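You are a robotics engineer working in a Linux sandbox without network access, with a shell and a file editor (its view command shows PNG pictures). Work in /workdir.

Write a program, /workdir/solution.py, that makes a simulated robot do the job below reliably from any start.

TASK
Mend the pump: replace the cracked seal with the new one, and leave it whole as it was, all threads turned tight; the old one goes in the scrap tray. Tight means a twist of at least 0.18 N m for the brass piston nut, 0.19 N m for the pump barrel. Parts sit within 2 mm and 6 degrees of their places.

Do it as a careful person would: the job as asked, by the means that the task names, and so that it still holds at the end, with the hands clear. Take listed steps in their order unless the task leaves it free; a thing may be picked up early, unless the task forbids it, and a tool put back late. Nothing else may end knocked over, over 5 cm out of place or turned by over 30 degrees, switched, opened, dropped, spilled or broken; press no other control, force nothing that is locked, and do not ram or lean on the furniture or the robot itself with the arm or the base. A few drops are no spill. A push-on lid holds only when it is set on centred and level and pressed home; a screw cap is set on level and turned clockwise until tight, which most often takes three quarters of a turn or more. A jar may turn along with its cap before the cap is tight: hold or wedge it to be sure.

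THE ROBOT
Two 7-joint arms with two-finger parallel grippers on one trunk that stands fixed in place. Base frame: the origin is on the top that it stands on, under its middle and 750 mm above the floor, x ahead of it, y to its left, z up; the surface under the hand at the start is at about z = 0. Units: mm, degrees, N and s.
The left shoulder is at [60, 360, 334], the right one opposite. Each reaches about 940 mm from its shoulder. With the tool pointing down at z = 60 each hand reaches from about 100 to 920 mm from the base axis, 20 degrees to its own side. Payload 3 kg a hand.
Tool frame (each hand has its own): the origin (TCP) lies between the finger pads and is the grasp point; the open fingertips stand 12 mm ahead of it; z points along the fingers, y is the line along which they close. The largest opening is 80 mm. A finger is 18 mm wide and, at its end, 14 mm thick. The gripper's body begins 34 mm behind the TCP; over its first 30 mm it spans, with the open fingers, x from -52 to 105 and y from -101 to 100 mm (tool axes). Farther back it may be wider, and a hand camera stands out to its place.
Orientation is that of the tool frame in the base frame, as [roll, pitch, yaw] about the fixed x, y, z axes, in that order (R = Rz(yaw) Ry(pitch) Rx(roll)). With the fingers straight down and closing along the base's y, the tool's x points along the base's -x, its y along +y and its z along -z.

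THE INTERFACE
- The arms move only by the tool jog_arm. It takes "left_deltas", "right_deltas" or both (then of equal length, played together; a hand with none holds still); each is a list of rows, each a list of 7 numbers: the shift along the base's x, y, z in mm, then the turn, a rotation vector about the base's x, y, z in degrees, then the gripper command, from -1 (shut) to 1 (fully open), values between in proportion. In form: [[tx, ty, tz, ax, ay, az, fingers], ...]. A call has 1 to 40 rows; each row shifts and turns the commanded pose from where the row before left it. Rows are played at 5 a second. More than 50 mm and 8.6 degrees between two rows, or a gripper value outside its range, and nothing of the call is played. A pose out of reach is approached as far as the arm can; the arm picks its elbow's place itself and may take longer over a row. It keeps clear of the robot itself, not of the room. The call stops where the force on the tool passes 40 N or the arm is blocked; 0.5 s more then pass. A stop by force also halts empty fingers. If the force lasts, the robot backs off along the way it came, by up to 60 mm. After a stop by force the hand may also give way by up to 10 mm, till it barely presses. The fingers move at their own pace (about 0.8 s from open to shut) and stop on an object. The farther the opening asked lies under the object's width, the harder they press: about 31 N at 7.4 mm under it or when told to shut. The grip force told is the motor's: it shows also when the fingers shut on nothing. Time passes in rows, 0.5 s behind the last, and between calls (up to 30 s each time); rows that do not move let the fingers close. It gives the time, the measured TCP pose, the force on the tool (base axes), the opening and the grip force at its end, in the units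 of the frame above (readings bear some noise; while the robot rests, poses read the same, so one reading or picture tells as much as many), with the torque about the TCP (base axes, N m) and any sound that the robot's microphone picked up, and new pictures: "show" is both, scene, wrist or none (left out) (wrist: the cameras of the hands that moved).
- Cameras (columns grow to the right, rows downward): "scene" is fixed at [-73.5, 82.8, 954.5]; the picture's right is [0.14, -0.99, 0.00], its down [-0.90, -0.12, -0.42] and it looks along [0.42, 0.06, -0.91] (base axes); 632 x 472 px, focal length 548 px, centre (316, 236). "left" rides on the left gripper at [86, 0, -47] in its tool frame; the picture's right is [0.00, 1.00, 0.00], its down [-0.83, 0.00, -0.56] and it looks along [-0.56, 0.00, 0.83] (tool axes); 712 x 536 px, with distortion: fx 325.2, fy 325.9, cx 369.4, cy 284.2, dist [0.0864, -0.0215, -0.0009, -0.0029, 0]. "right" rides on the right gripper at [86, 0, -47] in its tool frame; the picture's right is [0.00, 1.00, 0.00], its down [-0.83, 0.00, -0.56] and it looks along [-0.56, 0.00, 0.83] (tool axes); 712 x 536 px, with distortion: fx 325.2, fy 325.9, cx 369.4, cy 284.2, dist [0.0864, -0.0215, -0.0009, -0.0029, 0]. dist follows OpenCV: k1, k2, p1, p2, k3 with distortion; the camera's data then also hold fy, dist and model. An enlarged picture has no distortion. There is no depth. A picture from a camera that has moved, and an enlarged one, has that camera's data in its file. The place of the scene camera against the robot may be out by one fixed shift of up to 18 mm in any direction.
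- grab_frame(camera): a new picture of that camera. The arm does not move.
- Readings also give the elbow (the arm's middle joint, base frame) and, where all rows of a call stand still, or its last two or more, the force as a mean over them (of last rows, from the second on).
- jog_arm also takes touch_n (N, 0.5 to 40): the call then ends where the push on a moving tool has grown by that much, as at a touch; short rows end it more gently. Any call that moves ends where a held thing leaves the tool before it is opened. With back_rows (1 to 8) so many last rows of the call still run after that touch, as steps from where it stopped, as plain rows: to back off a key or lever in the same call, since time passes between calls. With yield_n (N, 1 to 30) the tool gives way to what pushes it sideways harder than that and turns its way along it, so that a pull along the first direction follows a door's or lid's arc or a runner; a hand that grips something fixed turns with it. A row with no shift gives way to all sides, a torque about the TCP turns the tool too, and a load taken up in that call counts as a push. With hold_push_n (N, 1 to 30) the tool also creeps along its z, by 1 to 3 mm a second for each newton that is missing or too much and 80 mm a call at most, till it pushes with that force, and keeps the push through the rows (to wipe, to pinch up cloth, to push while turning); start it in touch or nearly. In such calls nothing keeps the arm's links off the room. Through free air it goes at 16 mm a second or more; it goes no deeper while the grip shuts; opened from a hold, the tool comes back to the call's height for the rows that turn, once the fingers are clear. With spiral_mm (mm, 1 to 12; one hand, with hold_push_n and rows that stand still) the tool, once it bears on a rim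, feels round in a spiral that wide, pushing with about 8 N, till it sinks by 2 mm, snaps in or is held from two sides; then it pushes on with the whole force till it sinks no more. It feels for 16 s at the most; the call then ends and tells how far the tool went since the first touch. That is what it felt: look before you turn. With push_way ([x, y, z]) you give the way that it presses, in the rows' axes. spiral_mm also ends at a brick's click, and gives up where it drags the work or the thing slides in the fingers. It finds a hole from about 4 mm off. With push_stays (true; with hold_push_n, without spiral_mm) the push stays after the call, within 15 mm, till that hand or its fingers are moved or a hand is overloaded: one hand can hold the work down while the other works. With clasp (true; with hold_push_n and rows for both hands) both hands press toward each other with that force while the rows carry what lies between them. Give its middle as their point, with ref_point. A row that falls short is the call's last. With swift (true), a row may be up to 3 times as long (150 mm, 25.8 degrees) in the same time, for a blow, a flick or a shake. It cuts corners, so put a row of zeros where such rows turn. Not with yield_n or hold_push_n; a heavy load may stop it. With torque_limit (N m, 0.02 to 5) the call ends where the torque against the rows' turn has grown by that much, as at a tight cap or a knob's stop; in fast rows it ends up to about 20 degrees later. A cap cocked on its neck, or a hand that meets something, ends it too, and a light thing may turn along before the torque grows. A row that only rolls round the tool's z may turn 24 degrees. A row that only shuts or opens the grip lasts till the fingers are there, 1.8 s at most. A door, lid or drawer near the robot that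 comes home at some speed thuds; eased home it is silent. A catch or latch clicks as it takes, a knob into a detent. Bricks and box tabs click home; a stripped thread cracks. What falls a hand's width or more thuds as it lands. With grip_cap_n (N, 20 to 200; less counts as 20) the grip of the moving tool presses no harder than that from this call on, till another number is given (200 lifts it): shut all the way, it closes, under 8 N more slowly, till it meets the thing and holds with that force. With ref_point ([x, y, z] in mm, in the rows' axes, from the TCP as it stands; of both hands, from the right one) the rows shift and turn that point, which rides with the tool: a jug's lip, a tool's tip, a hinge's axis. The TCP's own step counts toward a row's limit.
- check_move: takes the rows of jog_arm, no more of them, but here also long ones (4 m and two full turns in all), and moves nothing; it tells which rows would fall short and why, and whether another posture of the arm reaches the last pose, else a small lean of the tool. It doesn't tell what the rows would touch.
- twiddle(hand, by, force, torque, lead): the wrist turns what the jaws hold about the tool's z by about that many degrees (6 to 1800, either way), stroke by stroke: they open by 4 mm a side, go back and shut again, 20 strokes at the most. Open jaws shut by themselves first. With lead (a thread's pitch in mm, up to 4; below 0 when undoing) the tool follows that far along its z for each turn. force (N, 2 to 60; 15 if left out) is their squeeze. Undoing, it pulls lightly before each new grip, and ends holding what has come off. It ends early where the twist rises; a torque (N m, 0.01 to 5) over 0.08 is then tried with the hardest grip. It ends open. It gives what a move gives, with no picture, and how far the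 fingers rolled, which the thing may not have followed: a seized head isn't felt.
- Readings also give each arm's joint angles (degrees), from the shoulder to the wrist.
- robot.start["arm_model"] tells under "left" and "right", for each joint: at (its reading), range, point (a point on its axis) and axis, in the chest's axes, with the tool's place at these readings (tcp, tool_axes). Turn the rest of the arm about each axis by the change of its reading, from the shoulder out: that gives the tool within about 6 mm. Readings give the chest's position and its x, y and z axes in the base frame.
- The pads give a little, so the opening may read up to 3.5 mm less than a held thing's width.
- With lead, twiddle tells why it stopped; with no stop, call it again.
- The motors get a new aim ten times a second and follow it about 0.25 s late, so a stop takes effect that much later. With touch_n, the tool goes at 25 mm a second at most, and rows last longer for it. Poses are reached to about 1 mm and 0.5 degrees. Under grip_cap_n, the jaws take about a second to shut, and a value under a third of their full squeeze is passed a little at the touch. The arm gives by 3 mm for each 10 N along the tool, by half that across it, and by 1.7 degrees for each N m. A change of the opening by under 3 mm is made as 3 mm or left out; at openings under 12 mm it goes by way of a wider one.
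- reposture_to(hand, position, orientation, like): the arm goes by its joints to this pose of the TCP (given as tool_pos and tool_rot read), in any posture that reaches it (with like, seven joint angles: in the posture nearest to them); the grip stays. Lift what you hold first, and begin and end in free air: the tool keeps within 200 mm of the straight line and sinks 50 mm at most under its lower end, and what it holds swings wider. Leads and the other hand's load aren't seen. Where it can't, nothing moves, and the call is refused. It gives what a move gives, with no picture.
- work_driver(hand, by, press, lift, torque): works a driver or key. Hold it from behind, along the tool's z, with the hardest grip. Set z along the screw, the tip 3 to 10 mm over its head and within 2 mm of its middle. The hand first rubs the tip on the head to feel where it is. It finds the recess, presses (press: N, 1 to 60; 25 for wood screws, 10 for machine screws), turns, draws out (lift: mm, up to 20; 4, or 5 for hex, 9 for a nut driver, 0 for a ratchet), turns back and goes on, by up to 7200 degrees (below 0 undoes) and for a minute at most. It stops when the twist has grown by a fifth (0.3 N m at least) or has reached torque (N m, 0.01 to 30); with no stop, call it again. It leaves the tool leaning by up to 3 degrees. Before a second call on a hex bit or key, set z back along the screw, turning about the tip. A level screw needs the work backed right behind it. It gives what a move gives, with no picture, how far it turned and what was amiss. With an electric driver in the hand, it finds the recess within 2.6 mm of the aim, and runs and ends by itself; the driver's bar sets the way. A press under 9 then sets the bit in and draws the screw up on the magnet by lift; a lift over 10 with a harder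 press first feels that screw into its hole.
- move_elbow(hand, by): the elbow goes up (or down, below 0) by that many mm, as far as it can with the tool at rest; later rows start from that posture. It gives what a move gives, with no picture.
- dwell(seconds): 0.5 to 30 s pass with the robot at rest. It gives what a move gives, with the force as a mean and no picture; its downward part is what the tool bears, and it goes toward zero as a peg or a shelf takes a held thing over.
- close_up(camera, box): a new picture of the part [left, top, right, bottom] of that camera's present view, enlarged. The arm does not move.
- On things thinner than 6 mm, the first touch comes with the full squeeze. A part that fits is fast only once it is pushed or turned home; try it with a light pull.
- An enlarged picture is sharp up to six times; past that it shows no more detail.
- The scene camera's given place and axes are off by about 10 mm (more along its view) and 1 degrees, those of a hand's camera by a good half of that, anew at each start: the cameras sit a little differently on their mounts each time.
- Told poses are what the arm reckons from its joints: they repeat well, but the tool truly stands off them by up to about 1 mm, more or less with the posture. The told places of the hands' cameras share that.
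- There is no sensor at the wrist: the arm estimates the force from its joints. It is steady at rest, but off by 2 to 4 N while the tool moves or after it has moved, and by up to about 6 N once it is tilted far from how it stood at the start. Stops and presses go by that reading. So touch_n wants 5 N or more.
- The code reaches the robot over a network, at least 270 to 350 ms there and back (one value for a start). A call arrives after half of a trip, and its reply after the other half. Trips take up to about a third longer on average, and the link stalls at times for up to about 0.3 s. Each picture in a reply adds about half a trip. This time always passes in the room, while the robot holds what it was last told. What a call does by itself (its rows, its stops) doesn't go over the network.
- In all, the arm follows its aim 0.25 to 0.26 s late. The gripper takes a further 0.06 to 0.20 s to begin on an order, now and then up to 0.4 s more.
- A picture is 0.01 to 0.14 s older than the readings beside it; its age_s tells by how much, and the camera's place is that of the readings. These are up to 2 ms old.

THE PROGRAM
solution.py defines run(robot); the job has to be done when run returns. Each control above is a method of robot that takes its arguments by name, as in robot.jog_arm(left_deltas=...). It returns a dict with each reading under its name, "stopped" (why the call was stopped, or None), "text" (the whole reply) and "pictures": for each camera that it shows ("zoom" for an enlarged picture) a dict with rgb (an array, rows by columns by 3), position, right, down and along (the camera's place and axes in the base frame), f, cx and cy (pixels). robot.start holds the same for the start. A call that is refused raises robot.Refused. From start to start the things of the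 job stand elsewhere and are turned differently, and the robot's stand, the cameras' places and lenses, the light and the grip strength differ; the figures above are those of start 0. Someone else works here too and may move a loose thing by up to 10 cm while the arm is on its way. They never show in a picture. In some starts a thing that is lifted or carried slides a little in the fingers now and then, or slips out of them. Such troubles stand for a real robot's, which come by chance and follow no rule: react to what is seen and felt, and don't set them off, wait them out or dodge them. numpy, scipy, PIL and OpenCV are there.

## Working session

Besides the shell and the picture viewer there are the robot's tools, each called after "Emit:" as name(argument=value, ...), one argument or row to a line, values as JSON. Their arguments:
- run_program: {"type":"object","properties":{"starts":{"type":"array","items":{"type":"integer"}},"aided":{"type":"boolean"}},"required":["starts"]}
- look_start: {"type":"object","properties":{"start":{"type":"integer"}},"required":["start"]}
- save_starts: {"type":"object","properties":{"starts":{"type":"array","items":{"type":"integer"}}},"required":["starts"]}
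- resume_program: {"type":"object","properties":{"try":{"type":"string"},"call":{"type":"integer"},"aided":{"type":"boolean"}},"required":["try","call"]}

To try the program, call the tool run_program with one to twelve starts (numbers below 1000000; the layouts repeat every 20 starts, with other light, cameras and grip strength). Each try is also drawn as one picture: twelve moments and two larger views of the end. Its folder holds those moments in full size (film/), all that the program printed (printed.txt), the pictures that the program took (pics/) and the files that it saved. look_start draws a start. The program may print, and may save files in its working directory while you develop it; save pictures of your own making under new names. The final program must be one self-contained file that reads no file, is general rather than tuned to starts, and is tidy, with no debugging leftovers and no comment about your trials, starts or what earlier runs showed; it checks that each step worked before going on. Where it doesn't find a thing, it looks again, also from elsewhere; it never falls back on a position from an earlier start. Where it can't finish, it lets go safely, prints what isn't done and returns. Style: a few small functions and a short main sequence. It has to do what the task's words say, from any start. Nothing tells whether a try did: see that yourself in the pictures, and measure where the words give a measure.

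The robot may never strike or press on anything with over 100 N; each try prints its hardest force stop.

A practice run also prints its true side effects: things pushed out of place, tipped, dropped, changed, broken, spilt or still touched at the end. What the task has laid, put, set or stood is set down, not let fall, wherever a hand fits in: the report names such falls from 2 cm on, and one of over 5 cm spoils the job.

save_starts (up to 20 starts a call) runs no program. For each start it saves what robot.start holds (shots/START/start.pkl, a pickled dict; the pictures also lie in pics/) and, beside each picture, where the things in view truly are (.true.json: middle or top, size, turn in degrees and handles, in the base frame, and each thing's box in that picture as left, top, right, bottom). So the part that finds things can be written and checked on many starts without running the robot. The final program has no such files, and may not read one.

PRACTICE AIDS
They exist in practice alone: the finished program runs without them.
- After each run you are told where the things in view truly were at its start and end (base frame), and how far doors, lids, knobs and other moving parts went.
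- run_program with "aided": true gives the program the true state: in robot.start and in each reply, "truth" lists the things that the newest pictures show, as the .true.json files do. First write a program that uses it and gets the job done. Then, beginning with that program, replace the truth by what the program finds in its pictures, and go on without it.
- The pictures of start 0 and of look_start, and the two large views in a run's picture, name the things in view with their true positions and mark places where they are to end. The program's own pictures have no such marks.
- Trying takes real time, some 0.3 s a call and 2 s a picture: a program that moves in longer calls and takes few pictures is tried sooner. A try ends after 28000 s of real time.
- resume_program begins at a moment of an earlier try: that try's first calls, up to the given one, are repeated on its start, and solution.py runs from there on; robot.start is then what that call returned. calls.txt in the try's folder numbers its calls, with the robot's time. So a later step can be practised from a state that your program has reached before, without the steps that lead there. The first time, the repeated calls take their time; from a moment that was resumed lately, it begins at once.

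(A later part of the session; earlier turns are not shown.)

```bash
cd /workdir && cat lib.py; cut -c1-230 runs/014_start1/log.txt | sed -n 150,260p
```

```text
import numpy as np, cv2, pickle, time
from scipy.spatial.transform import Rotation as Rot
np.set_printoptions(suppress=True, precision=2, linewidth=200)

def down(yaw=0.0):
    return Rot.from_euler('z', yaw, degrees=True) * Rot.from_euler('xyz', [180, 0, 180], degrees=True)

class Arm:
    def __init__(s, robot, side):
        s.robot, s.side = robot, side
        s.sign = 1 if side == 'left' else -1
        s.take(robot.start)
        s.grip = 1.0 if s.r[side + '_finger_force'] < 5 else -1.0
        s.sync()
    def sync(s):
        s.aim = s.pos.copy(); s.aim_rot = s.rot
    def take(s, r):
        s.r = r
        s.pos = np.array(r[s.side + '_tool_pos'], float)
        s.rot = Rot.from_euler('xyz', r[s.side + '_tool_rot'], degrees=True)
        s.force = np.array(r[s.side + '_contact_force'], float)
        s.torque = np.array(r[s.side + '_torque'], float)
        s.width = r[s.side + '_width']
        s.joints = r[s.side + '_joint angles']
        return r
    @property
    def yaw(s):
        m = s.aim_rot.as_matrix()
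        return np.degrees(np.arctan2(-m[1, 0], -m[0, 0]))
    def rows(s, pos=None, rot=None, step=45, astep=8.4):
        d = np.zeros(3) if pos is None else np.array(pos, float) - s.aim
        a = np.zeros(3) if rot is None else (rot * s.aim_rot.inv()).as_rotvec(degrees=True)
        n = int(max(1, np.ceil(np.linalg.norm(d) / step), np.ceil(np.linalg.norm(a) / astep)))
        return [[*map(float, d / n), *map(float, a / n), s.grip]] * n
    def jog(s, rows, **kw):
        r = s.take(s.robot.jog_arm(**{s.side + '_deltas': rows}, **kw))
        for row in rows:
            s.aim = s.aim + row[:3]; s.aim_rot = Rot.from_rotvec(row[3:6], degrees=True) * s.aim_rot
        if r['stopped'] or 'hold_push_n' in kw or 'short' in r['text']:
            s.sync(); s.extra()
        return r
    def go(s, pos=None, rot=None, step=45, astep=8.4, **kw):
        rows = s.rows(pos, rot, step, astep)
        for i in range(0, len(rows), 40):
            r = s.jog(rows[i:i + 40], **kw)
            if r['stopped']: break
        return r
    def az(s, p):
        return np.degrees(np.arctan2(p[1] - 360 * s.sign, p[0] - 60))
    def wrist(s):
        """yaw against the arm's plane, unwrapped by the last joint"""
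        w = s.yaw - s.az(s.aim)
        return w + 360 * np.round((s.sign * s.joints[6] - w) / 360)
    def to(s, pos=None, yaw=None, w=None, step=45, **kw):
        pos = s.aim if pos is None else np.array(pos, float)
        now = s.wrist() + s.az(s.aim)
        if w is not None: yaw = w + s.az(pos)
        elif yaw is None: yaw = now
        else:
            mid = s.az(pos) - 45 * s.sign
            yaw = yaw + 360 * np.round((mid - yaw) / 360)
        turn = yaw - now
        d = pos - s.aim
        lean = (down(s.yaw) * s.aim_rot.inv()).as_rotvec(degrees=True)
        pure = np.linalg.norm(d) < 1e-6 and np.linalg.norm(lean) < 1e-3
        n = int(max(1, np.ceil(np.linalg.norm(d) / step), np.ceil((abs(turn) + np.linalg.norm(lean)) / (23.5 if pure else 8.4))))
        rots = [Rot.from_euler('z', turn * k / n, degrees=True) * Rot.from_rotvec(lean * k / n, degrees=True) for k in range(n + 1)]
        rows = [[*map(float, d / n), *map(float, (b * a.inv()).as_rotvec(degrees=True)), s.grip] for a, b in zip(rots, rots[1:])]
        for i in range(0, len(rows), 40):
            r = s.jog(rows[i:i + 40], **kw)
            if r['stopped']: break
        return r
    def settle(s, xy, tol=0.25, n=4):
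        for i in range(n):
            e = np.array(xy) - s.pos[:2]
            if np.linalg.norm(e) < tol: break
            s.go(s.aim + [*e, 0]); s.say('   settle')
    def roll_rows(s, deg, astep=23.5):
        n = int(max(1, np.ceil(abs(deg) / astep)))
        ax = -s.aim_rot.as_matrix()[:, 2] * deg / n
        return [[0, 0, 0, *map(float, ax), s.grip]] * n
    def roll(s, deg, astep=23.5, **kw):
        return s.jog(s.roll_rows(deg, astep), **kw)
    def fingers(s, width, **kw):
        s.grip = float(np.clip(width / 40 - 1, -1, 1))
        return s.jog([[0, 0, 0, 0, 0, 0, s.grip]], **kw)
    def say(s, tag):
        r = s.r
        m = s.rot.as_matrix()
        print(tag, 't=%.1f' % r['clock'], 'pos', s.pos, 'err', s.pos - s.aim, 'yaw %.1f' % np.degrees(np.arctan2(-m[1, 0], -m[0, 0])), 'lean', np.degrees(m[:2, 2]).round(1), 'F', s.force, 'T', s.torque, 'w', s.width, r[s.side + '_finger_force'], 'q', np.round(s.joints).astype(int), 'STOP' if r['stopped'] else '', r['stopped'] or '')
    def extra(s):
        keys = ('clock', 'left_', 'right_', 'chest')
        print('   >>', ' | '.join(l for l in s.r['text'].split('\n') if not l.startswith(keys)))

def truth(r, skip=('leaf', 'tray', 'lever', 'gear', 'new')):
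    for t in r.get('truth', []):
        if not any(k in t['name'] for k in skip): print('     ', t['name'], t['centre'], 'yaw', t['yaw'], 'tilt', t['tilt'], t['foot_top_z'])
 385.8 #227     fit nut guess [354.9 110.3  96. ] Seen([355.9 110.5  96.6] axis [0.0, 0.0, 1.0] q0.87) err [0.9 0.5 0.6] tilt 0 yaw -147.0
 385.8 #227  PRINT Done: put on the nut
 385.8 #227  ==== STEP 6 fasten (nut)
 385.8 #227  screw_on (nut)
 385.8 #227   take_stand (nut)
 400.2 #251   take_stand  -> ([354.9 110.3 115. ] -17.09 242.91) | at Pose([356.1 110.2 115.8] 204 -0) w 38.2 0.0 q [  37   22   21  126  -13   34 -137]
 406.5 #253   stroke (nut [354.9 110.3 115. ] 242.91 -17.09 1.50 33) -> None | at Pose([354.8 110.  113.9] -18 0) w 24.4 26.9 q [ 76  22 -18 126  13  33  67]
 407.9 #255      fit nut guess [354.9 110.3  93. ] Seen([354.9 110.3  94.8] axis [0.0, 0.0, 1.0] q0.68) err [-0.1  0.3 -0.2] tilt 0 yaw -48.0
 407.9 #255   gap (nut) -> 4.80 | at Pose([354.8 109.9 113.9] -18 0) w 33.4 0.0 q [ 76  22 -18 126  13  33  67]
 416.8 #257   stroke (nut [354.9 110.3 115. ] 242.91 -17.09 1.50 33) -> None | at Pose([354.8 109.9 113.9] -17 0) w 24.1 27.5 q [ 77  22 -19 126  13  34  66]
 418.3 #259      fit nut guess [354.9 110.3  93. ] Seen([354.9 110.3  94. ] axis [0.0, 0.0, 1.0] q0.69) err [-0.1  0.3 -1. ] tilt 0 yaw 52.0
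 418.3 #259   gap (nut) -> 4.01 | at Pose([354.9 109.9 113.5] -17 0) w 33.0 0.0 q [ 77  22 -19 126  13  34  66]
 427.0 #261   stroke (nut [354.9 110.3 115. ] 242.91 -17.09 1.50 33) -> None | at Pose([353.9 110.4 114. ] -17 0) w 24.8 27.4 q [ 78  22 -19 126  13  34  66]
 428.6 #263      fit nut guess [354.9 110.3  93. ] Seen([354.9 110.3  93.3] axis [0.0, 0.0, 1.0] q0.64) err [-0.1  0.3 -0.7] tilt 0 yaw 152.0
 428.6 #263   gap (nut) -> 3.33 | at Pose([353.9 110.4 114. ] -17 0) w 32.8 0.1 q [ 78  22 -19 126  13  33  66]
 437.4 #265   stroke (nut [354.9 110.3 115. ] 242.91 -17.09 1.50 33) -> None | at Pose([353.5 110.6 113.4] -17 0) w 24.6 26.5 q [ 76  22 -18 126  12  33  66]
 439.6 #267      fit nut guess [354.9 110.3  93. ] Seen([354.9 110.3  92.6] axis [0.0, 0.0, 1.0] q0.63) err [-0.1  0.3 -0.4] tilt 0 yaw -108.0
 439.6 #267   gap (nut) -> 2.61 | at Pose([353.5 110.6 113.4] -17 0) w 32.5 0.1 q [ 76  22 -18 126  12  33  67]
 448.7 #269   stroke (nut [354.9 110.3 115. ] 242.91 -17.09 1.50 33) -> None | at Pose([355.8 110.1 113.5] -17 0) w 23.5 26.6 q [ 76  22 -18 126  12  33  66]
 450.4 #271      fit nut guess [354.9 110.3  93. ] Seen([354.9 110.3  91.8] axis [0.0, 0.0, 1.0] q0.57) err [-0.1  0.3 -0.2] tilt 0 yaw -17.0
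 450.4 #271  PRINT Once more: the nut is not on its thread
 450.4 #271  recover ()
 456.0 #273  screw_on (nut)
 456.0 #273   take_stand (nut)
 469.9 #297   take_stand  -> ([354.9 110.3 115. ] -17.09 242.91) | at Pose([355.1 110.6 114.8] -17 0) w 37.6 0.2 q [ 76  22 -17 126  12  34  67]
 478.2 #299   stroke (nut [354.9 110.3 115. ] 242.91 -17.09 1.50 33) -> None | at Pose([354.5 110.4 114.1] -17 -0) w 23.5 27.0 q [ 76  22 -17 126  12  33  67]
 479.5 #301      fit nut guess [354.9 110.3  93. ] Seen([354.9 110.3  91.3] axis [0.0, 0.0, 1.0] q0.63) err [-0.1  0.3 -0.7] tilt 0 yaw 91.0
 479.5 #301   gap (nut) -> 1.26 | at Pose([354.5 110.4 114.1] -17 -0) w 33.6 0.1 q [ 76  22 -17 126  12  33  67]
 488.4 #303   stroke (nut [354.9 110.3 115. ] 242.91 -17.09 1.50 33) -> None | at Pose([353.8 110.5 113.7] -17 0) w 23.5 27.4 q [ 76  22 -18 126  12  33  67]
 489.6 #305      fit nut guess [354.9 110.3  93. ] Seen([354.9 110.3  90.5] axis [0.0, 0.0, 1.0] q0.61) err [-0.1  0.3 -0.5] tilt 0 yaw -161.0
 489.6 #305  PRINT Once more: the nut is not on its thread
 489.6 #305  recover ()
 495.1 #307  screw_on (nut)
 495.1 #307   take_stand (nut)
 509.3 #331   take_stand  -> ([354.9 110.3 115. ] -17.09 242.91) | at Pose([354.6 110.6 114.8] -17 0) w 37.6 0.1 q [ 77  22 -19 126  13  34  66]
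 517.6 #333   stroke (nut [354.9 110.3 115. ] 242.91 -17.09 1.50 33) -> None | at Pose([354.  110.5 114.3] -17 -0) w 23.5 26.8 q [ 78  22 -19 126  13  33  66]
 519.4 #335      fit nut guess [354.9 110.3  93. ] Seen([354.9 110.3  89.8] axis [0.0, 0.0, 1.0] q0.58) err [-0.1  0.3 -0.2] tilt 0 yaw -54.0
 519.4 #335  PRINT Once more: the nut is not on its thread
 519.4 #335  recover ()
 524.7 #337  screw_on (nut)
 524.7 #337   take_stand (nut)
 538.7 #361   take_stand  -> ([354.9 110.3 115. ] -17.09 242.91) | at Pose([354.8 110.4 115. ] -17 0) w 37.6 0.0 q [ 77  22 -18 126  13  34  66]
 547.0 #363   stroke (nut [354.9 110.3 115. ] 242.91 -17.09 1.50 33) -> None | at Pose([355.1 110.2 113.6] -17 -0) w 24.8 27.4 q [ 77  22 -18 126  12  33  66]
 548.3 #365      fit nut guess [354.9 110.3  93. ] Seen([354.9 110.3  89.7] axis [0.0, 0.0, 1.0] q0.59) err [-0.1  0.3 -0.3] tilt 0 yaw -140.0
 548.3 #365  PRINT Once more: the nut is not on its thread
 548.3 #365  recover ()
 553.7 #367  screw_on (nut)
 553.7 #367   take_stand (nut)
 567.4 #391   take_stand  -> ([354.9 110.3 115. ] -17.09 242.91) | at Pose([355.7 110.3 114.8] -17 0) w 37.6 0.1 q [ 78  22 -20 126  13  34  66]
 575.6 #393   stroke (nut [354.9 110.3 115. ] 242.91 -17.09 1.50 33) -> None | at Pose([354.8 110.3 113.5] -17 -0) w 24.8 27.0 q [ 78  22 -19 126  13  34  66]
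 576.9 #395      fit nut guess [354.9 110.3  93. ] Seen([354.9 110.3  89.7] axis [0.0, 0.0, 1.0] q0.58) err [-0.1  0.3 -0.3] tilt 0 yaw -141.0
 576.9 #395  PRINT Once more: the nut is not on its thread
 576.9 #395  recover ()
 582.3 #397  screw_on (nut)
 582.3 #397   take_stand (nut)
 596.6 #421   take_stand  -> ([354.9 110.3 115. ] -17.09 242.91) | at Pose([354.7 110.8 114.6] -17 -0) w 37.6 0.0 q [ 77  22 -19 126  13  34  66]
 604.8 #423   stroke (nut [354.9 110.3 115. ] 242.91 -17.09 1.50 33) -> None | at Pose([355.1 110.  113.6] -17 0) w 24.8 26.4 q [ 78  22 -19 126  13  34  66]
 606.3 #425      fit nut guess [354.9 110.3  93. ] Seen([354.9 110.3  89.7] axis [0.0, 0.0, 1.0] q0.57) err [-0.1  0.3 -0.3] tilt 0 yaw -141.0
 606.3 #425  PRINT Once more: the nut is not on its thread
 606.3 #425  recover ()
 611.6 #427  PRINT Gave up: it failed time and again. Not done: tighten the nut; put on the barrel; tighten the barrel
 611.6 #427  ==== STEP 7 stand_back ()
```

```bash
cd /workdir && cat runs/011_start15/printed.txt | cut -c1-220 | head -220
```

```text
parked t=2.2 pos [280.  590.2 399.7] err [-178.7  242.8   84.1] yaw -0.0 lean [-0.  -0.1] F [0.7 0.1 0.7] T [ 0.13  0.05 -0.16] w 80.0 0.2 q [-47 -44   1 148   1  76 -47]  
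      pump barrel [355.0, 110.0, 84.0] yaw -90.0 tilt 0 [30.0, 138.0]
      pump barrel [355.0, 110.0, 84.0] yaw -90.0 tilt 0 [30.0, 138.0]
      pump barrel [355.0, 110.0, 84.0] yaw -90.0 tilt 0 [30.0, 138.0]
   settle t=12.7 pos [355.2 109.7 118.2] err [ 0.5 -0.6  0.2] yaw 179.9 lean [-0.1  0. ] F [ 1.1 -0.8 -0.2] T [ 0.12  0.24 -0.01] w 80.0 0.1 q [  14   28   43  125  -31   38 -101]  
   settle t=13.7 pos [355.2 109.7 118.1] err [ 0.7 -0.9  0.1] yaw 179.9 lean [-0.1  0. ] F [ 1.2 -0.7 -0.2] T [ 0.12  0.25 -0.01] w 80.0 0.0 q [  14   28   43  125  -31   38 -101]  
   settle t=14.7 pos [354.7 110.7 118. ] err [ 0.4 -0.2  0. ] yaw 179.9 lean [-0.1  0. ] F [ 0.2 -1.9  0.8] T [ 0.17  0.21 -0.06] w 80.0 0.1 q [  14   28   43  125  -31   38 -101]  
   settle t=15.7 pos [355.2 109.5 118. ] err [ 0.6 -0.7  0. ] yaw 179.9 lean [-0.1  0. ] F [ 0.4 -0.1  1.2] T [-0.03  0.13  0.  ] w 80.0 0.1 q [  14   28   43  125  -31   38 -101]  
stroke t=22.5 pos [355.5 110.8 119.3] err [0.9 0.6 1.3] yaw -116.7 lean [-0.1  0. ] F [ 4.2 -2.   2.5] T [ 0.18  0.23 -0.02] w 50.8 25.6 q [   4   34   54  124  -42   42 -157]  
      pump barrel [355.0, 110.0, 85.0] yaw 171.0 tilt 0 [31.0, 139.0]
stroke t=30.9 pos [355.8 110.4 121.1] err [1.2  0.2  1.66] yaw -116.8 lean [ 0.2 -0. ] F [4.1 0.1 2.1] T [-0.02  0.12  0.11] w 50.3 25.9 q [   4   34   54  124  -42   42 -157]  
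stroke t=39.0 pos [355.6 110.7 122. ] err [1.   0.5  1.12] yaw -116.5 lean [0.2 0.1] F [ 5.5 -1.4  2.1] T [ 0.4   0.03 -0.02] w 50.8 25.7 q [   4   34   54  124  -42   43 -158]  
stroke t=47.0 pos [355.7 110.7 123.1] err [1.1  0.5  0.78] yaw -116.6 lean [0.3 0.1] F [ 4.6 -0.8  1.6] T [0.06 0.14 0.06] w 49.9 25.7 q [   4   34   54  124  -42   43 -158]  
stroke t=55.1 pos [354.8 110.1 123.8] err [ 0.2  -0.1   0.04] yaw -116.6 lean [ 0.3 -0.1] F [ 1.  -1.3  1.2] T [0.09 0.24 0.  ] w 50.7 25.8 q [   4   34   54  124  -42   43 -158]  
free after 5
      pump barrel [355.0, 110.0, 180.0] yaw 133.0 tilt 1 [125.0, 234.0]
   >> right joints allow a turn about the tool's z of: [140.0, -270.0] | stopped in row 6 (right hand): the force on the tool changed by as much as was asked; the commanded pose now lies on the row's line, as far along a
barrel down t=67.1 pos [202.1 129.1  89.2] err [0. 0. 0.] yaw 60.1 lean [0.  0.1] F [ 1.8 -0.5  0.9] T [0.   0.24 0.05] w 50.7 25.5 q [ 33  24  37 134 -30  30  35] STOP stopped in row 6 (right hand): the force on the too
      brass piston nut [355.0, 110.0, 103.0] yaw -90.0 tilt 0 [90.0, 116.0]
      cracked seal [355.0, 110.0, 94.0] yaw -90.0 tilt 0 [87.0, 101.0]
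   settle t=76.2 pos [354.8 110.3 114.2] err [-0.5  0.7 -0.3] yaw -0.1 lean [-0.2  0.1] F [ 2.2 -3.4  0.7] T [ 0.32  0.3  -0.03] w 35.8 0.1 q [ 30  24  28 126 -19  34  71]  
   settle t=77.2 pos [355.2 109.5 114.3] err [-0.3  0.2 -0.2] yaw -0.1 lean [-0.2  0.1] F [ 0.5 -1.9  2.4] T [ 0.14  0.13 -0.02] w 35.8 0.0 q [ 30  24  28 126 -19  34  71]  
   settle t=78.2 pos [354.7 110.3 114.2] err [-0.6  0.5 -0.3] yaw -0.1 lean [-0.2  0.1] F [ 0.9 -2.9  1.4] T [ 0.17  0.18 -0.03] w 35.8 0.1 q [ 30  24  28 126 -19  34  71]  
   settle t=79.1 pos [355.4 109.4 114.1] err [-0.2 -0.1 -0.4] yaw -0.1 lean [-0.2  0.1] F [ 1.7 -2.7  0.4] T [0.15 0.27 0.05] w 35.8 0.0 q [ 30  24  28 126 -19  34  71]  
stroke t=83.9 pos [355.4 110.1 114.8] err [-0.2  0.6  0.3] yaw -117.5 lean [0.1 0. ] F [ 0.5 -2.3  3. ] T [ 0.34  0.23 -0.02] w 24.3 25.8 q [  -6   47   66  122  -58   52 -148]  
      brass piston nut [355.0, 110.0, 103.0] yaw -90.0 tilt 0 [90.0, 116.0]
stroke t=92.3 pos [355.6 110.6 115.9] err [0.   1.1  0.68] yaw -117.5 lean [0.1 0.2] F [ 1.1 -1.   5.6] T [ 0.02  0.22 -0.19] w 24.3 26.3 q [  -6   47   66  122  -58   52 -148]  
stroke t=100.5 pos [355.5 110.6 116.2] err [-0.1   1.1   0.26] yaw -117.1 lean [ 0.3 -0.1] F [4.4 0.4 1.5] T [ 0.19  0.17 -0.12] w 23.7 25.8 q [  -6   47   66  122  -58   52 -148]  
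stroke t=108.9 pos [355.4 110.2 117.2] err [-0.2   0.7   0.54] yaw -117.1 lean [0.3 0.1] F [3.  0.6 1.9] T [-0.17  0.05 -0.06] w 23.5 26.5 q [  -6   47   66  122  -58   52 -148]  
stroke t=117.1 pos [355.4 110.1 118.2] err [-0.2   0.6   0.82] yaw -117.1 lean [ 0.2 -0.1] F [ 0.4 -4.9  4. ] T [0.34 0.04 0.08] w 23.5 26.2 q [  -6   47   66  122  -58   52 -148]  
stroke t=125.2 pos [355.5 110.6 118.8] err [-0.1  1.1  0.7] yaw -117.3 lean [0.3 0.1] F [2.8 0.3 1.8] T [ 0.05 -0.02 -0.16] w 23.5 25.9 q [  -6   47   66  122  -58   52 -148]  
stroke t=133.2 pos [355.7 110.2 119.3] err [0.1  0.7  0.48] yaw -117.2 lean [0.1 0. ] F [-0.4 -2.   3.5] T [0.13 0.22 0.07] w 23.5 25.7 q [  -7   47   67  122  -58   53 -148]  
stroke t=141.2 pos [355.8 110.4 119.6] err [0.2  0.9  0.06] yaw -117.2 lean [ 0.2 -0. ] F [4.2 2.  0.2] T [0.17 0.21 0.05] w 23.7 25.3 q [  -7   47   67  122  -58   53 -148]  
stroke t=149.3 pos [355.4 110.1 120.2] err [-0.2   0.6  -0.06] yaw -117.4 lean [0.1 0. ] F [ 1.  -1.5 -0.6] T [0.19 0.3  0.07] w 23.7 25.4 q [  -7   47   67  122  -58   53 -148]  
stroke t=157.4 pos [355.7 110.6 121.1] err [0.1  1.1  0.12] yaw -117.0 lean [0.4 0. ] F [ 4.4 -0.1  3.6] T [ 0.12  0.31 -0.11] w 23.5 25.7 q [  -7   47   67  122  -58   53 -148]  
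stroke t=165.8 pos [355.3 110.3 122. ] err [-0.3  0.8  0.3] yaw -116.9 lean [0.2 0.1] F [ 0.7 -3.   4.1] T [0.14 0.08 0.06] w 23.5 26.4 q [  -7   47   67  122  -58   53 -148]  
free after 11
      brass piston nut [354.0, 110.0, 146.0] yaw -45.0 tilt 0 [133.0, 159.0]
   >> right joints allow a turn about the tool's z of: [150.0, -230.0] | stopped in row 6 (right hand): the force on the tool changed by as much as was asked; the commanded pose now lies on the row's line, as far along a
nut down t=177.0 pos [250.5 260.6  26.2] err [0. 0. 0.] yaw 90.1 lean [-0.1 -0.2] F [ 0.7 -2.2  2.2] T [0.2  0.09 0.17] w 23.5 26.3 q [ 42  51  33 100 -40  42   7] STOP stopped in row 6 (right hand): the force on the too
      cracked seal [355.0, 110.0, 94.0] yaw -90.0 tilt 0 [87.0, 101.0]
   settle t=184.6 pos [354.  109.9 100.6] err [-1.2  0.1 -0.4] yaw 59.7 lean [0.1 0.2] F [ 1.7 -0.3  0.1] T [0.21 0.22 0.05] w 59.5 0.1 q [ 22  28  35 125 -28  34  17]  
   settle t=185.6 pos [355.5 109.4 100.7] err [-0.7 -0.5 -0.3] yaw 59.7 lean [0.1 0.2] F [ 1.8 -1.9  0. ] T [0.24 0.25 0.04] w 59.5 0.1 q [ 22  28  35 125 -28  34  17]  
   settle t=186.5 pos [355.3 110.5 100.7] err [-0.4  0.  -0.3] yaw 59.7 lean [0.1 0.2] F [ 1.4 -1.9  1. ] T [0.21 0.24 0.  ] w 59.5 0.1 q [ 22  28  35 125 -28  34  17]  
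   settle t=187.5 pos [355.2 110.5 100.7] err [-0.2  0.5 -0.3] yaw 59.7 lean [0.1 0.2] F [ 1.6 -1.9  1.2] T [0.21 0.25 0.  ] w 59.5 0.1 q [ 22  28  35 125 -28  34  17]  
grip old t=189.4 pos [355.4 110.4 100.7] err [ 0.   0.4 -0.3] yaw 59.7 lean [0.1 0.2] F [ 1.  -1.8  1.5] T [0.18 0.19 0.06] w 43.8 25.8 q [ 22  28  35 125 -28  34  17]  
up t=190.8 pos [354.8 110.4 112.1] err [-0.2  0.4  0.1] yaw 59.7 lean [0.1 0.2] F [ 0.9 -2.   0.1] T [ 0.17  0.08 -0.04] w 43.8 25.8 q [ 21  26  36 125 -26  36  16]  
      cracked seal [354.0, 110.0, 143.0] yaw -90.0 tilt 0 [136.0, 150.0]
   >> right joints allow a turn about the tool's z of: [120.0, -300.0] | stopped in row 7 (right hand): the force on the tool changed by as much as was asked; the commanded pose now lies on the row's line, as far along a
old down t=198.3 pos [406.  -38.   17.7] err [0. 0. 0.] yaw -0.1 lean [ 0.1 -0.1] F [ 2.5 -2.3  0.5] T [0.13 0.23 0.11] w 43.8 25.5 q [ 23  28  15 139 -28  16  64] STOP stopped in row 7 (right hand): the force on the too
      cracked seal [405.0, -38.0, 11.0] yaw -149.0 tilt 0 [4.0, 18.0]
      new seal [254.0, -53.0, 7.0] yaw 147.0 tilt 0 [0.0, 14.0]
      new seal [254.0, -53.0, 7.0] yaw 147.0 tilt 0 [0.0, 14.0]
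   settle t=210.9 pos [253.7 -53.1  14.1] err [-0.6  0.   0.1] yaw 59.9 lean [-0.1  0.1] F [ 0.5 -2.2  1.1] T [0.28 0.15 0.  ] w 55.8 0.0 q [ 35  22  12 155 -49   6  35]  
   settle t=211.9 pos [253.7 -53.1  14.1] err [-0.9 -0.1  0.1] yaw 59.9 lean [-0.1  0.1] F [ 0.8 -2.1  1.1] T [0.28 0.17 0.  ] w 55.8 0.1 q [ 35  22  12 155 -49   6  35]  
   settle t=212.9 pos [254.4 -52.5  13.9] err [-0.5  0.4 -0.1] yaw 59.9 lean [-0.1 -0. ] F [ 0.3 -0.9  0.4] T [ 0.19  0.12 -0.06] w 55.8 0.1 q [ 34  22  12 155 -49   6  35]  
   settle t=213.9 pos [254.2 -53.8  13.9] err [-0.3 -0.4 -0.1] yaw 59.9 lean [-0.1  0.1] F [ 3.6 -1.3  2.1] T [ 0.22  0.57 -0.06] w 55.8 0.1 q [ 35  22  12 155 -50   6  35]  
grip new t=215.8 pos [254.2 -53.5  13.7] err [-0.3 -0.1 -0.3] yaw 59.9 lean [-0.1  0.1] F [ 3.4 -0.9  1.7] T [ 0.12  0.51 -0.06] w 44.2 25.7 q [ 35  22  12 155 -50   6  35]  
      new seal [355.0, 110.0, 133.0] yaw 147.0 tilt 0 [126.0, 140.0]
   settle t=221.6 pos [356.7 110.1 121.8] err [-0.1 -0.4 -0.2] yaw 60.0 lean [0.  0.2] F [ 3.7 -1.5  1.2] T [0.1  0.51 0.07] w 44.2 26.0 q [ 19  26  38 125 -27  37  16]  
   settle t=222.6 pos [355.3 110.3 121.9] err [-0.8 -0.1 -0.1] yaw 60.0 lean [0.  0.2] F [ 3.6 -1.2  1.5] T [ 0.13  0.44 -0.03] w 44.2 25.6 q [ 19  26  38 125 -27  37  16]  
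   settle t=223.6 pos [356.6 110.  121.7] err [-0.2 -0.1 -0.3] yaw 60.0 lean [0.  0.2] F [ 2.  -1.2 -0.1] T [ 0.04  0.24 -0.03] w 44.2 25.9 q [ 19  26  38 125 -27  37  16]  
   settle t=224.6 pos [355.6 109.6 121.5] err [-0.6 -0.5 -0.5] yaw 60.0 lean [0.  0.2] F [ 1.9 -2.4 -0.2] T [0.22 0.29 0.01] w 44.2 25.9 q [ 19  26  38 126 -27  37  16]  
   >> right joints allow a turn about the tool's z of: [160.0, -250.0] | stopped in row 9 (right hand): the force on the tool changed by as much as was asked; the commanded pose now lies on the row's line, as far along a
new on stud t=227.3 pos [355.7 110.2 100.7] err [0. 0. 0.] yaw 60.0 lean [0.  0.2] F [ 3.1 -1.8  1.4] T [0.03 0.47 0.1 ] w 44.2 26.3 q [ 20  28  36 125 -29  35  18] STOP stopped in row 9 (right hand): the force on the to
      new seal [355.0, 110.0, 94.0] yaw 147.0 tilt 0 [87.0, 101.0]
      brass piston nut [250.0, 261.0, 13.0] yaw 162.0 tilt 0 [0.0, 26.0]
      brass piston nut [250.0, 261.0, 13.0] yaw 162.0 tilt 0 [0.0, 26.0]
   settle t=236.8 pos [250.  260.   25.2] err [-0.2  0.2  0.7] yaw 90.0 lean [-0.  -0.1] F [ 1.6 -0.6  0.3] T [0.   0.28 0.  ] w 60.2 0.1 q [ 41  52  34 100 -41  42   7]  
grip nut t=238.4 pos [249.9 260.   25.1] err [-0.3  0.2  0.6] yaw 90.0 lean [-0.  -0.1] F [ 1.2 -0.7  0.5] T [-0.01  0.26  0.  ] w 23.7 25.8 q [ 41  52  34 100 -41  42   8]  
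      brass piston nut [354.0, 109.0, 139.0] yaw -45.0 tilt 0 [126.0, 152.0]
   settle t=247.2 pos [355.7 109.8 135.3] err [-0.9  0.   0.3] yaw -117.4 lean [-0.2  0.1] F [ 0.7 -1.5  0.3] T [ 0.07 -0.01 -0.03] w 23.7 26.0 q [  -8   46   69  122  -56   54 -149]  
   settle t=248.2 pos [356.7 110.2 134.6] err [-0.2  0.2 -0.4] yaw -117.4 lean [-0.2  0.1] F [ 0.4 -1.5 -0.4] T [ 0.08 -0.06 -0.09] w 23.7 26.3 q [  -8   46   69  122  -56   54 -149]  
   settle t=249.2 pos [355.7 109.7 134.7] err [-0.5 -0.1 -0.3] yaw -117.4 lean [-0.1  0. ] F [ 1.2 -1.6  1. ] T [ 0.13  0.   -0.09] w 23.7 26.2 q [  -8   46   69  122  -56   54 -149]  
   settle t=250.2 pos [355.7 109.7 134.6] err [-0.8 -0.4 -0.4] yaw -117.4 lean [-0.2  0.1] F [ 1.2 -1.6  0.7] T [ 0.13  0.   -0.09] w 23.7 26.1 q [  -8   46   69  122  -56   54 -149]  
   >> right joints allow a turn about the tool's z of: [300.0, -60.0] | stopped in row 7 (right hand): the force on the tool changed by as much as was asked; the commanded pose now lies on the row's line, as far along as
nut on stud t=252.3 pos [355.6 110.8 121. ] err [0. 0. 0.] yaw -117.4 lean [-0.1  0. ] F [-0.2 -2.3  0.2] T [0.2  0.05 0.01] w 23.7 26.1 q [  -7   47   67  122  -58   53 -148] STOP stopped in row 7 (right hand): the forc
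   settle t=255.6 pos [354.8 110.2 121. ] err [ 0.1 -0.6 -0.2] yaw -117.4 lean [-0.1  0. ] F [ 2.3 -1.7  1.4] T [ 0.04  0.31 -0.05] w 33.5 0.2 q [  -7   47   67  122  -58   53 -148]  
   settle t=256.5 pos [354.9 110.2 121. ] err [ 0.  -0.4 -0.2] yaw -117.4 lean [-0.1  0. ] F [ 2.3 -1.3  1.5] T [ 0.    0.32 -0.05] w 33.5 0.1 q [  -7   47   67  122  -58   53 -148]  
screw t=264.5 pos [355.8 109.7 120.4] err [ 0.9 -0.9  0.7] yaw -17.4 lean [-0.   0.2] F [2.6 0.7 3. ] T [ 0.22  0.32 -0.02] w 23.7 26.2 q [ 32  22  25 126 -16  34  87]  
      brass piston nut [355.0, 110.0, 108.0] yaw 55.0 tilt 0 [95.0, 121.0]
   >> right joints allow a turn about the tool's z of: [130.0, -280.0] | stopped in row 11 (right hand): the torque grew by the amount asked; the commanded pose is now the measured one
screw t=276.1 pos [355.9 110.3 120.1] err [0. 0. 0.] yaw 29.3 lean [0.  0.1] F [ 0.8 -1.7  2.1] T [ 0.16  0.31 -0.06] w 23.7 26.1 q [ 24  24  34 126 -23  36  44] STOP stopped in row 11 (right hand): the torque grew by th
      brass piston nut [355.0, 110.0, 108.0] yaw -151.0 tilt 0 [95.0, 121.0]
 tighten t=277.7 pos [355.9 110.3 120. ] err [ 0.   0.  -0.1] yaw 23.4 lean [0.1 0.1] F [-0.6 -1.4  0.2] T [ 0.11 -0.05  0.12] w 23.7 26.2 q [ 25  24  32 126 -22  36  50]  
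      brass piston nut [355.0, 110.0, 108.0] yaw -156.0 tilt 0 [95.0, 121.0]
 tighten t=279.4 pos [355.9 110.2 120. ] err [ 0.  -0.1 -0.1] yaw 17.6 lean [0.1 0.1] F [ 2.1 -2.1  0. ] T [ 0.06  0.12 -0.02] w 23.7 25.8 q [ 26  24  31 126 -21  35  55]  
      brass piston nut [355.0, 110.0, 108.0] yaw -162.0 tilt 0 [95.0, 121.0]
 tighten t=281.0 pos [355.9 110.2 120. ] err [ 0.  -0.1 -0.1] yaw 11.2 lean [0.1 0.1] F [ 0.5 -1.3  2.9] T [0.06 0.01 0.  ] w 23.7 26.1 q [ 27  24  30 126 -20  35  60]  
      brass piston nut [355.0, 110.0, 108.0] yaw -169.0 tilt 0 [95.0, 121.0]
 tighten t=282.6 pos [355.9 110.1 120. ] err [ 0.  -0.2 -0.1] yaw 5.3 lean [0.1 0.1] F [ 0.6 -1.1  1.8] T [ 0.18  0.07 -0.1 ] w 23.7 25.6 q [ 28  23  29 126 -19  35  66]  
      brass piston nut [355.0, 110.0, 108.0] yaw -175.0 tilt 0 [95.0, 121.0]
 tighten t=284.3 pos [355.9 110.1 120. ] err [ 0.  -0.2 -0.1] yaw -0.7 lean [0.1 0.1] F [ 1.5 -2.5  2.8] T [ 0.3   0.34 -0.11] w 23.7 25.4 q [ 29  23  28 126 -18  35  71]  
      brass piston nut [355.0, 110.0, 108.0] yaw 179.0 tilt 0 [95.0, 121.0]
 tighten t=285.9 pos [355.9 110.1 120. ] err [ 0.  -0.2 -0.1] yaw -6.5 lean [0.1 0.1] F [ 2.8 -2.5  0.7] T [0.14 0.38 0.14] w 23.7 26.1 q [ 30  23  27 126 -18  35  77]  
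      brass piston nut [355.0, 110.0, 108.0] yaw 174.0 tilt 0 [95.0, 121.0]
      new seal [355.0, 110.0, 94.0] yaw 147.0 tilt 0 [87.0, 101.0]
      brass piston nut [355.0, 110.0, 108.0] yaw 174.0 tilt 0 [95.0, 121.0]
      pump barrel [201.0, 129.0, 54.0] yaw -50.0 tilt 0 [0.0, 108.0]
   settle t=296.1 pos [199.9 129.6  88. ] err [-0.2 -0.7  0. ] yaw 60.0 lean [ 0.2 -0. ] F [ 1.  -1.2  0.8] T [ 0.    0.16 -0.06] w 79.6 0.0 q [ 34  24  37 134 -31  30  36]  
   settle t=297.1 pos [199.4 130.7  87.9] err [-0.8 -0.  -0.1] yaw 60.0 lean [ 0.2 -0. ] F [ 0.9 -0.9  2.5] T [0.08 0.13 0.04] w 79.6 0.1 q [ 34  25  37 134 -31  30  36]  
   settle t=298.0 pos [199.9 129.4  87.7] err [-0.9 -0.6 -0.3] yaw 60.0 lean [ 0.2 -0. ] F [ 0.4 -1.2  0.5] T [0.14 0.1  0.02] w 79.6 0.0 q [ 34  24  37 134 -31  30  36]  
   settle t=299.0 pos [200.8 130.4  87.9] err [-0.1 -0.2 -0.1] yaw 60.0 lean [ 0.2 -0. ] F [-0.2 -1.3  1.3] T [0.11 0.03 0.05] w 79.6 0.1 q [ 34  25  37 134 -31  30  36]  
grip barrel t=300.9 pos [200.9 130.4  88. ] err [ 0.  -0.2  0. ] yaw 60.0 lean [ 0.  -0.1] F [ 1.2 -0.4  1.5] T [ 0.01  0.11 -0.02] w 51.0 26.1 q [ 34  25  37 134 -31  30  36]  
      pump barrel [354.0, 111.0, 181.0] yaw 133.0 tilt 0 [127.0, 235.0]
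   settle t=310.0 pos [356.3 109.7 194.5] err [-1.4 -0.1 -0.5] yaw -116.9 lean [-0.1 -0. ] F [ 1.1 -1.3  2.5] T [-0.03  0.22  0.02] w 51.0 26.5 q [  -3   26   63  124  -31   48 -164]  
   settle t=310.9 pos [356.3 109.6 195. ] err [-1.1 -0.5  0. ] yaw -116.9 lean [-0.1  0. ] F [ 1.4 -1.5  1. ] T [-0.04  0.26 -0.06] w 51.0 25.9 q [  -4   26   63  124  -31   48 -164]  
   settle t=311.9 pos [355.6 110.7 194.6] err [-1.5  0.2 -0.4] yaw -116.9 lean [-0.1  0. ] F [ 2.7 -1.6  0.9] T [ 0.09  0.24 -0.04] w 51.0 26.2 q [  -3   26   63  124  -31   48 -164]  
   settle t=312.9 pos [356.1 109.7 194.8] err [-1.4 -0.1 -0.2] yaw -116.9 lean [-0.1  0. ] F [ 2.9 -0.2  0.3] T [-0.12  0.3  -0.09] w 51.0 26.2 q [  -4   26   63  124  -31   48 -164]  
   >> right joints allow a turn about the tool's z of: [340.0, -60.0] | stopped in row 26 (right hand): the force on the tool changed by as much as was asked; the commanded pose now lies on the row's line, as far along a
barrel on t=318.9 pos [355.3 109.9 122.8] err [0. 0. 0.] yaw -117.0 lean [-0.1 -0. ] F [ 2.2 -1.4 -0.1] T [0.24 0.33 0.16] w 51.0 25.8 q [   5   33   53  124  -40   42 -158] STOP stopped in row 26 (right hand): the force
   settle t=322.6 pos [355.3 109.7 122.9] err [ 1.5  0.  -0.2] yaw -117.0 lean [-0.1 -0. ] F [0.4 0.4 1.3] T [-0.11  0.23  0.02] w 59.9 0.1 q [   5   33   53  124  -40   42 -158]  
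   settle t=323.6 pos [354.5 109.9 124. ] err [ 1.  -0.1  0.9] yaw -117.0 lean [0.2 0.2] F [ 1.5 -1.2  0.8] T [ 0.12  0.34 -0.14] w 59.9 0.1 q [   5   33   53  124  -41   42 -158]  
   settle t=324.6 pos [355.1 110.3 123.5] err [1.1 0.2 0.4] yaw -117.0 lean [0.2 0.2] F [ 1.5 -2.9  2.2] T [ 0.24  0.29 -0.04] w 59.9 0.0 q [   5   33   53  124  -41   42 -158]  
   settle t=325.6 pos [355.  110.4 123.5] err [1.1 0.6 0.4] yaw -117.0 lean [0.2 0.2] F [ 1.6 -3.   2.4] T [ 0.25  0.31 -0.04] w 59.9 0.0 q [   5   33   53  124  -41   42 -158]  
screw t=332.0 pos [356.  109.8 122.2] err [2.1 0.  0.6] yaw -17.4 lean [ 0.1 -0. ] F [4.9 2.1 2.7] T [-0.14  0.35 -0.07] w 50.7 26.3 q [ 49  20   9 126  -5  34  79]  
      pump barrel [355.0, 110.0, 88.0] yaw -127.0 tilt 0 [34.0, 142.0]
   >> right joints allow a turn about the tool's z of: [310.0, -90.0] | stopped in row 3 (right hand): the torque grew by the amount asked; the commanded pose is now the measured one
screw t=342.3 pos [355.5 109.9 121.8] err [0. 0. 0.] yaw -142.5 lean [ 0.3 -0.1] F [ 0.5 -1.5  1.8] T [ 0.2   0.15 -0.01] w 50.2 26.5 q [   9   31   49  124  -37   40 -135] STOP stopped in row 3 (right hand): the torque 
      pump barrel [355.0, 110.0, 88.0] yaw -152.0 tilt 0 [34.0, 142.0]
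 tighten t=344.0 pos [355.5 109.9 121.8] err [0. 0. 0.] yaw -148.5 lean [ 0.3 -0.2] F [ 2.8 -2.7  2.1] T [ 0.2   0.46 -0.17] w 50.2 26.0 q [  10   30   48  124  -36   40 -129]  
      pump barrel [355.0, 110.0, 88.0] yaw -158.0 tilt 0 [34.0, 142.0]
 tighten t=345.7 pos [355.5 109.9 121.8] err [0. 0. 0.] yaw -154.3 lean [ 0.3 -0.2] F [ 3.  -1.3  1.3] T [ 0.08  0.52 -0.15] w 50.2 25.6 q [  10   30   47  124  -35   40 -124]  
      pump barrel [355.0, 110.0, 87.0] yaw -164.0 tilt 0 [33.0, 141.0]
 tighten t=347.3 pos [355.5 109.9 121.8] err [0. 0. 0.] yaw -160.6 lean [ 0.3 -0.2] F [ 0.7 -2.1 -0.4] T [ 0.1   0.09 -0.14] w 50.2 25.9 q [  12   29   46  125  -34   40 -118]  
      pump barrel [355.0, 110.0, 87.0] yaw -170.0 tilt 0 [33.0, 141.0]
 tighten t=348.9 pos [355.5 109.9 121.7] err [ 0.   0.  -0.1] yaw -166.5 lean [ 0.3 -0.2] F [ 2.7 -2.7  1.6] T [0.15 0.38 0.06] w 50.2 26.1 q [  12   28   45  125  -33   39 -113]  
      pump barrel [355.0, 110.0, 87.0] yaw -176.0 tilt 0 [33.0, 141.0]
 tighten t=350.6 pos [355.5 109.9 121.7] err [ 0.   0.  -0.1] yaw -172.5 lean [ 0.2 -0.3] F [ 1.7 -0.9  1.6] T [-0.05  0.25  0.  ] w 50.2 26.1 q [  14   28   44  125  -32   39 -108]  
      pump barrel [355.0, 110.0, 87.0] yaw 178.0 tilt 0 [33.0, 141.0]
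 tighten t=352.2 pos [355.5 109.9 121.7] err [ 0.   0.  -0.1] yaw -178.7 lean [ 0.2 -0.3] F [ 1.4 -2.3  2.7] T [0.01 0.06 0.06] w 50.2 25.8 q [  14   28   43  125  -31   39 -102]  
      pump barrel [355.0, 110.0, 87.0] yaw 172.0 tilt 0 [33.0, 141.0]
      pump barrel [355.0, 110.0, 87.0] yaw 172.0 tilt 0 [33.0, 141.0]
```

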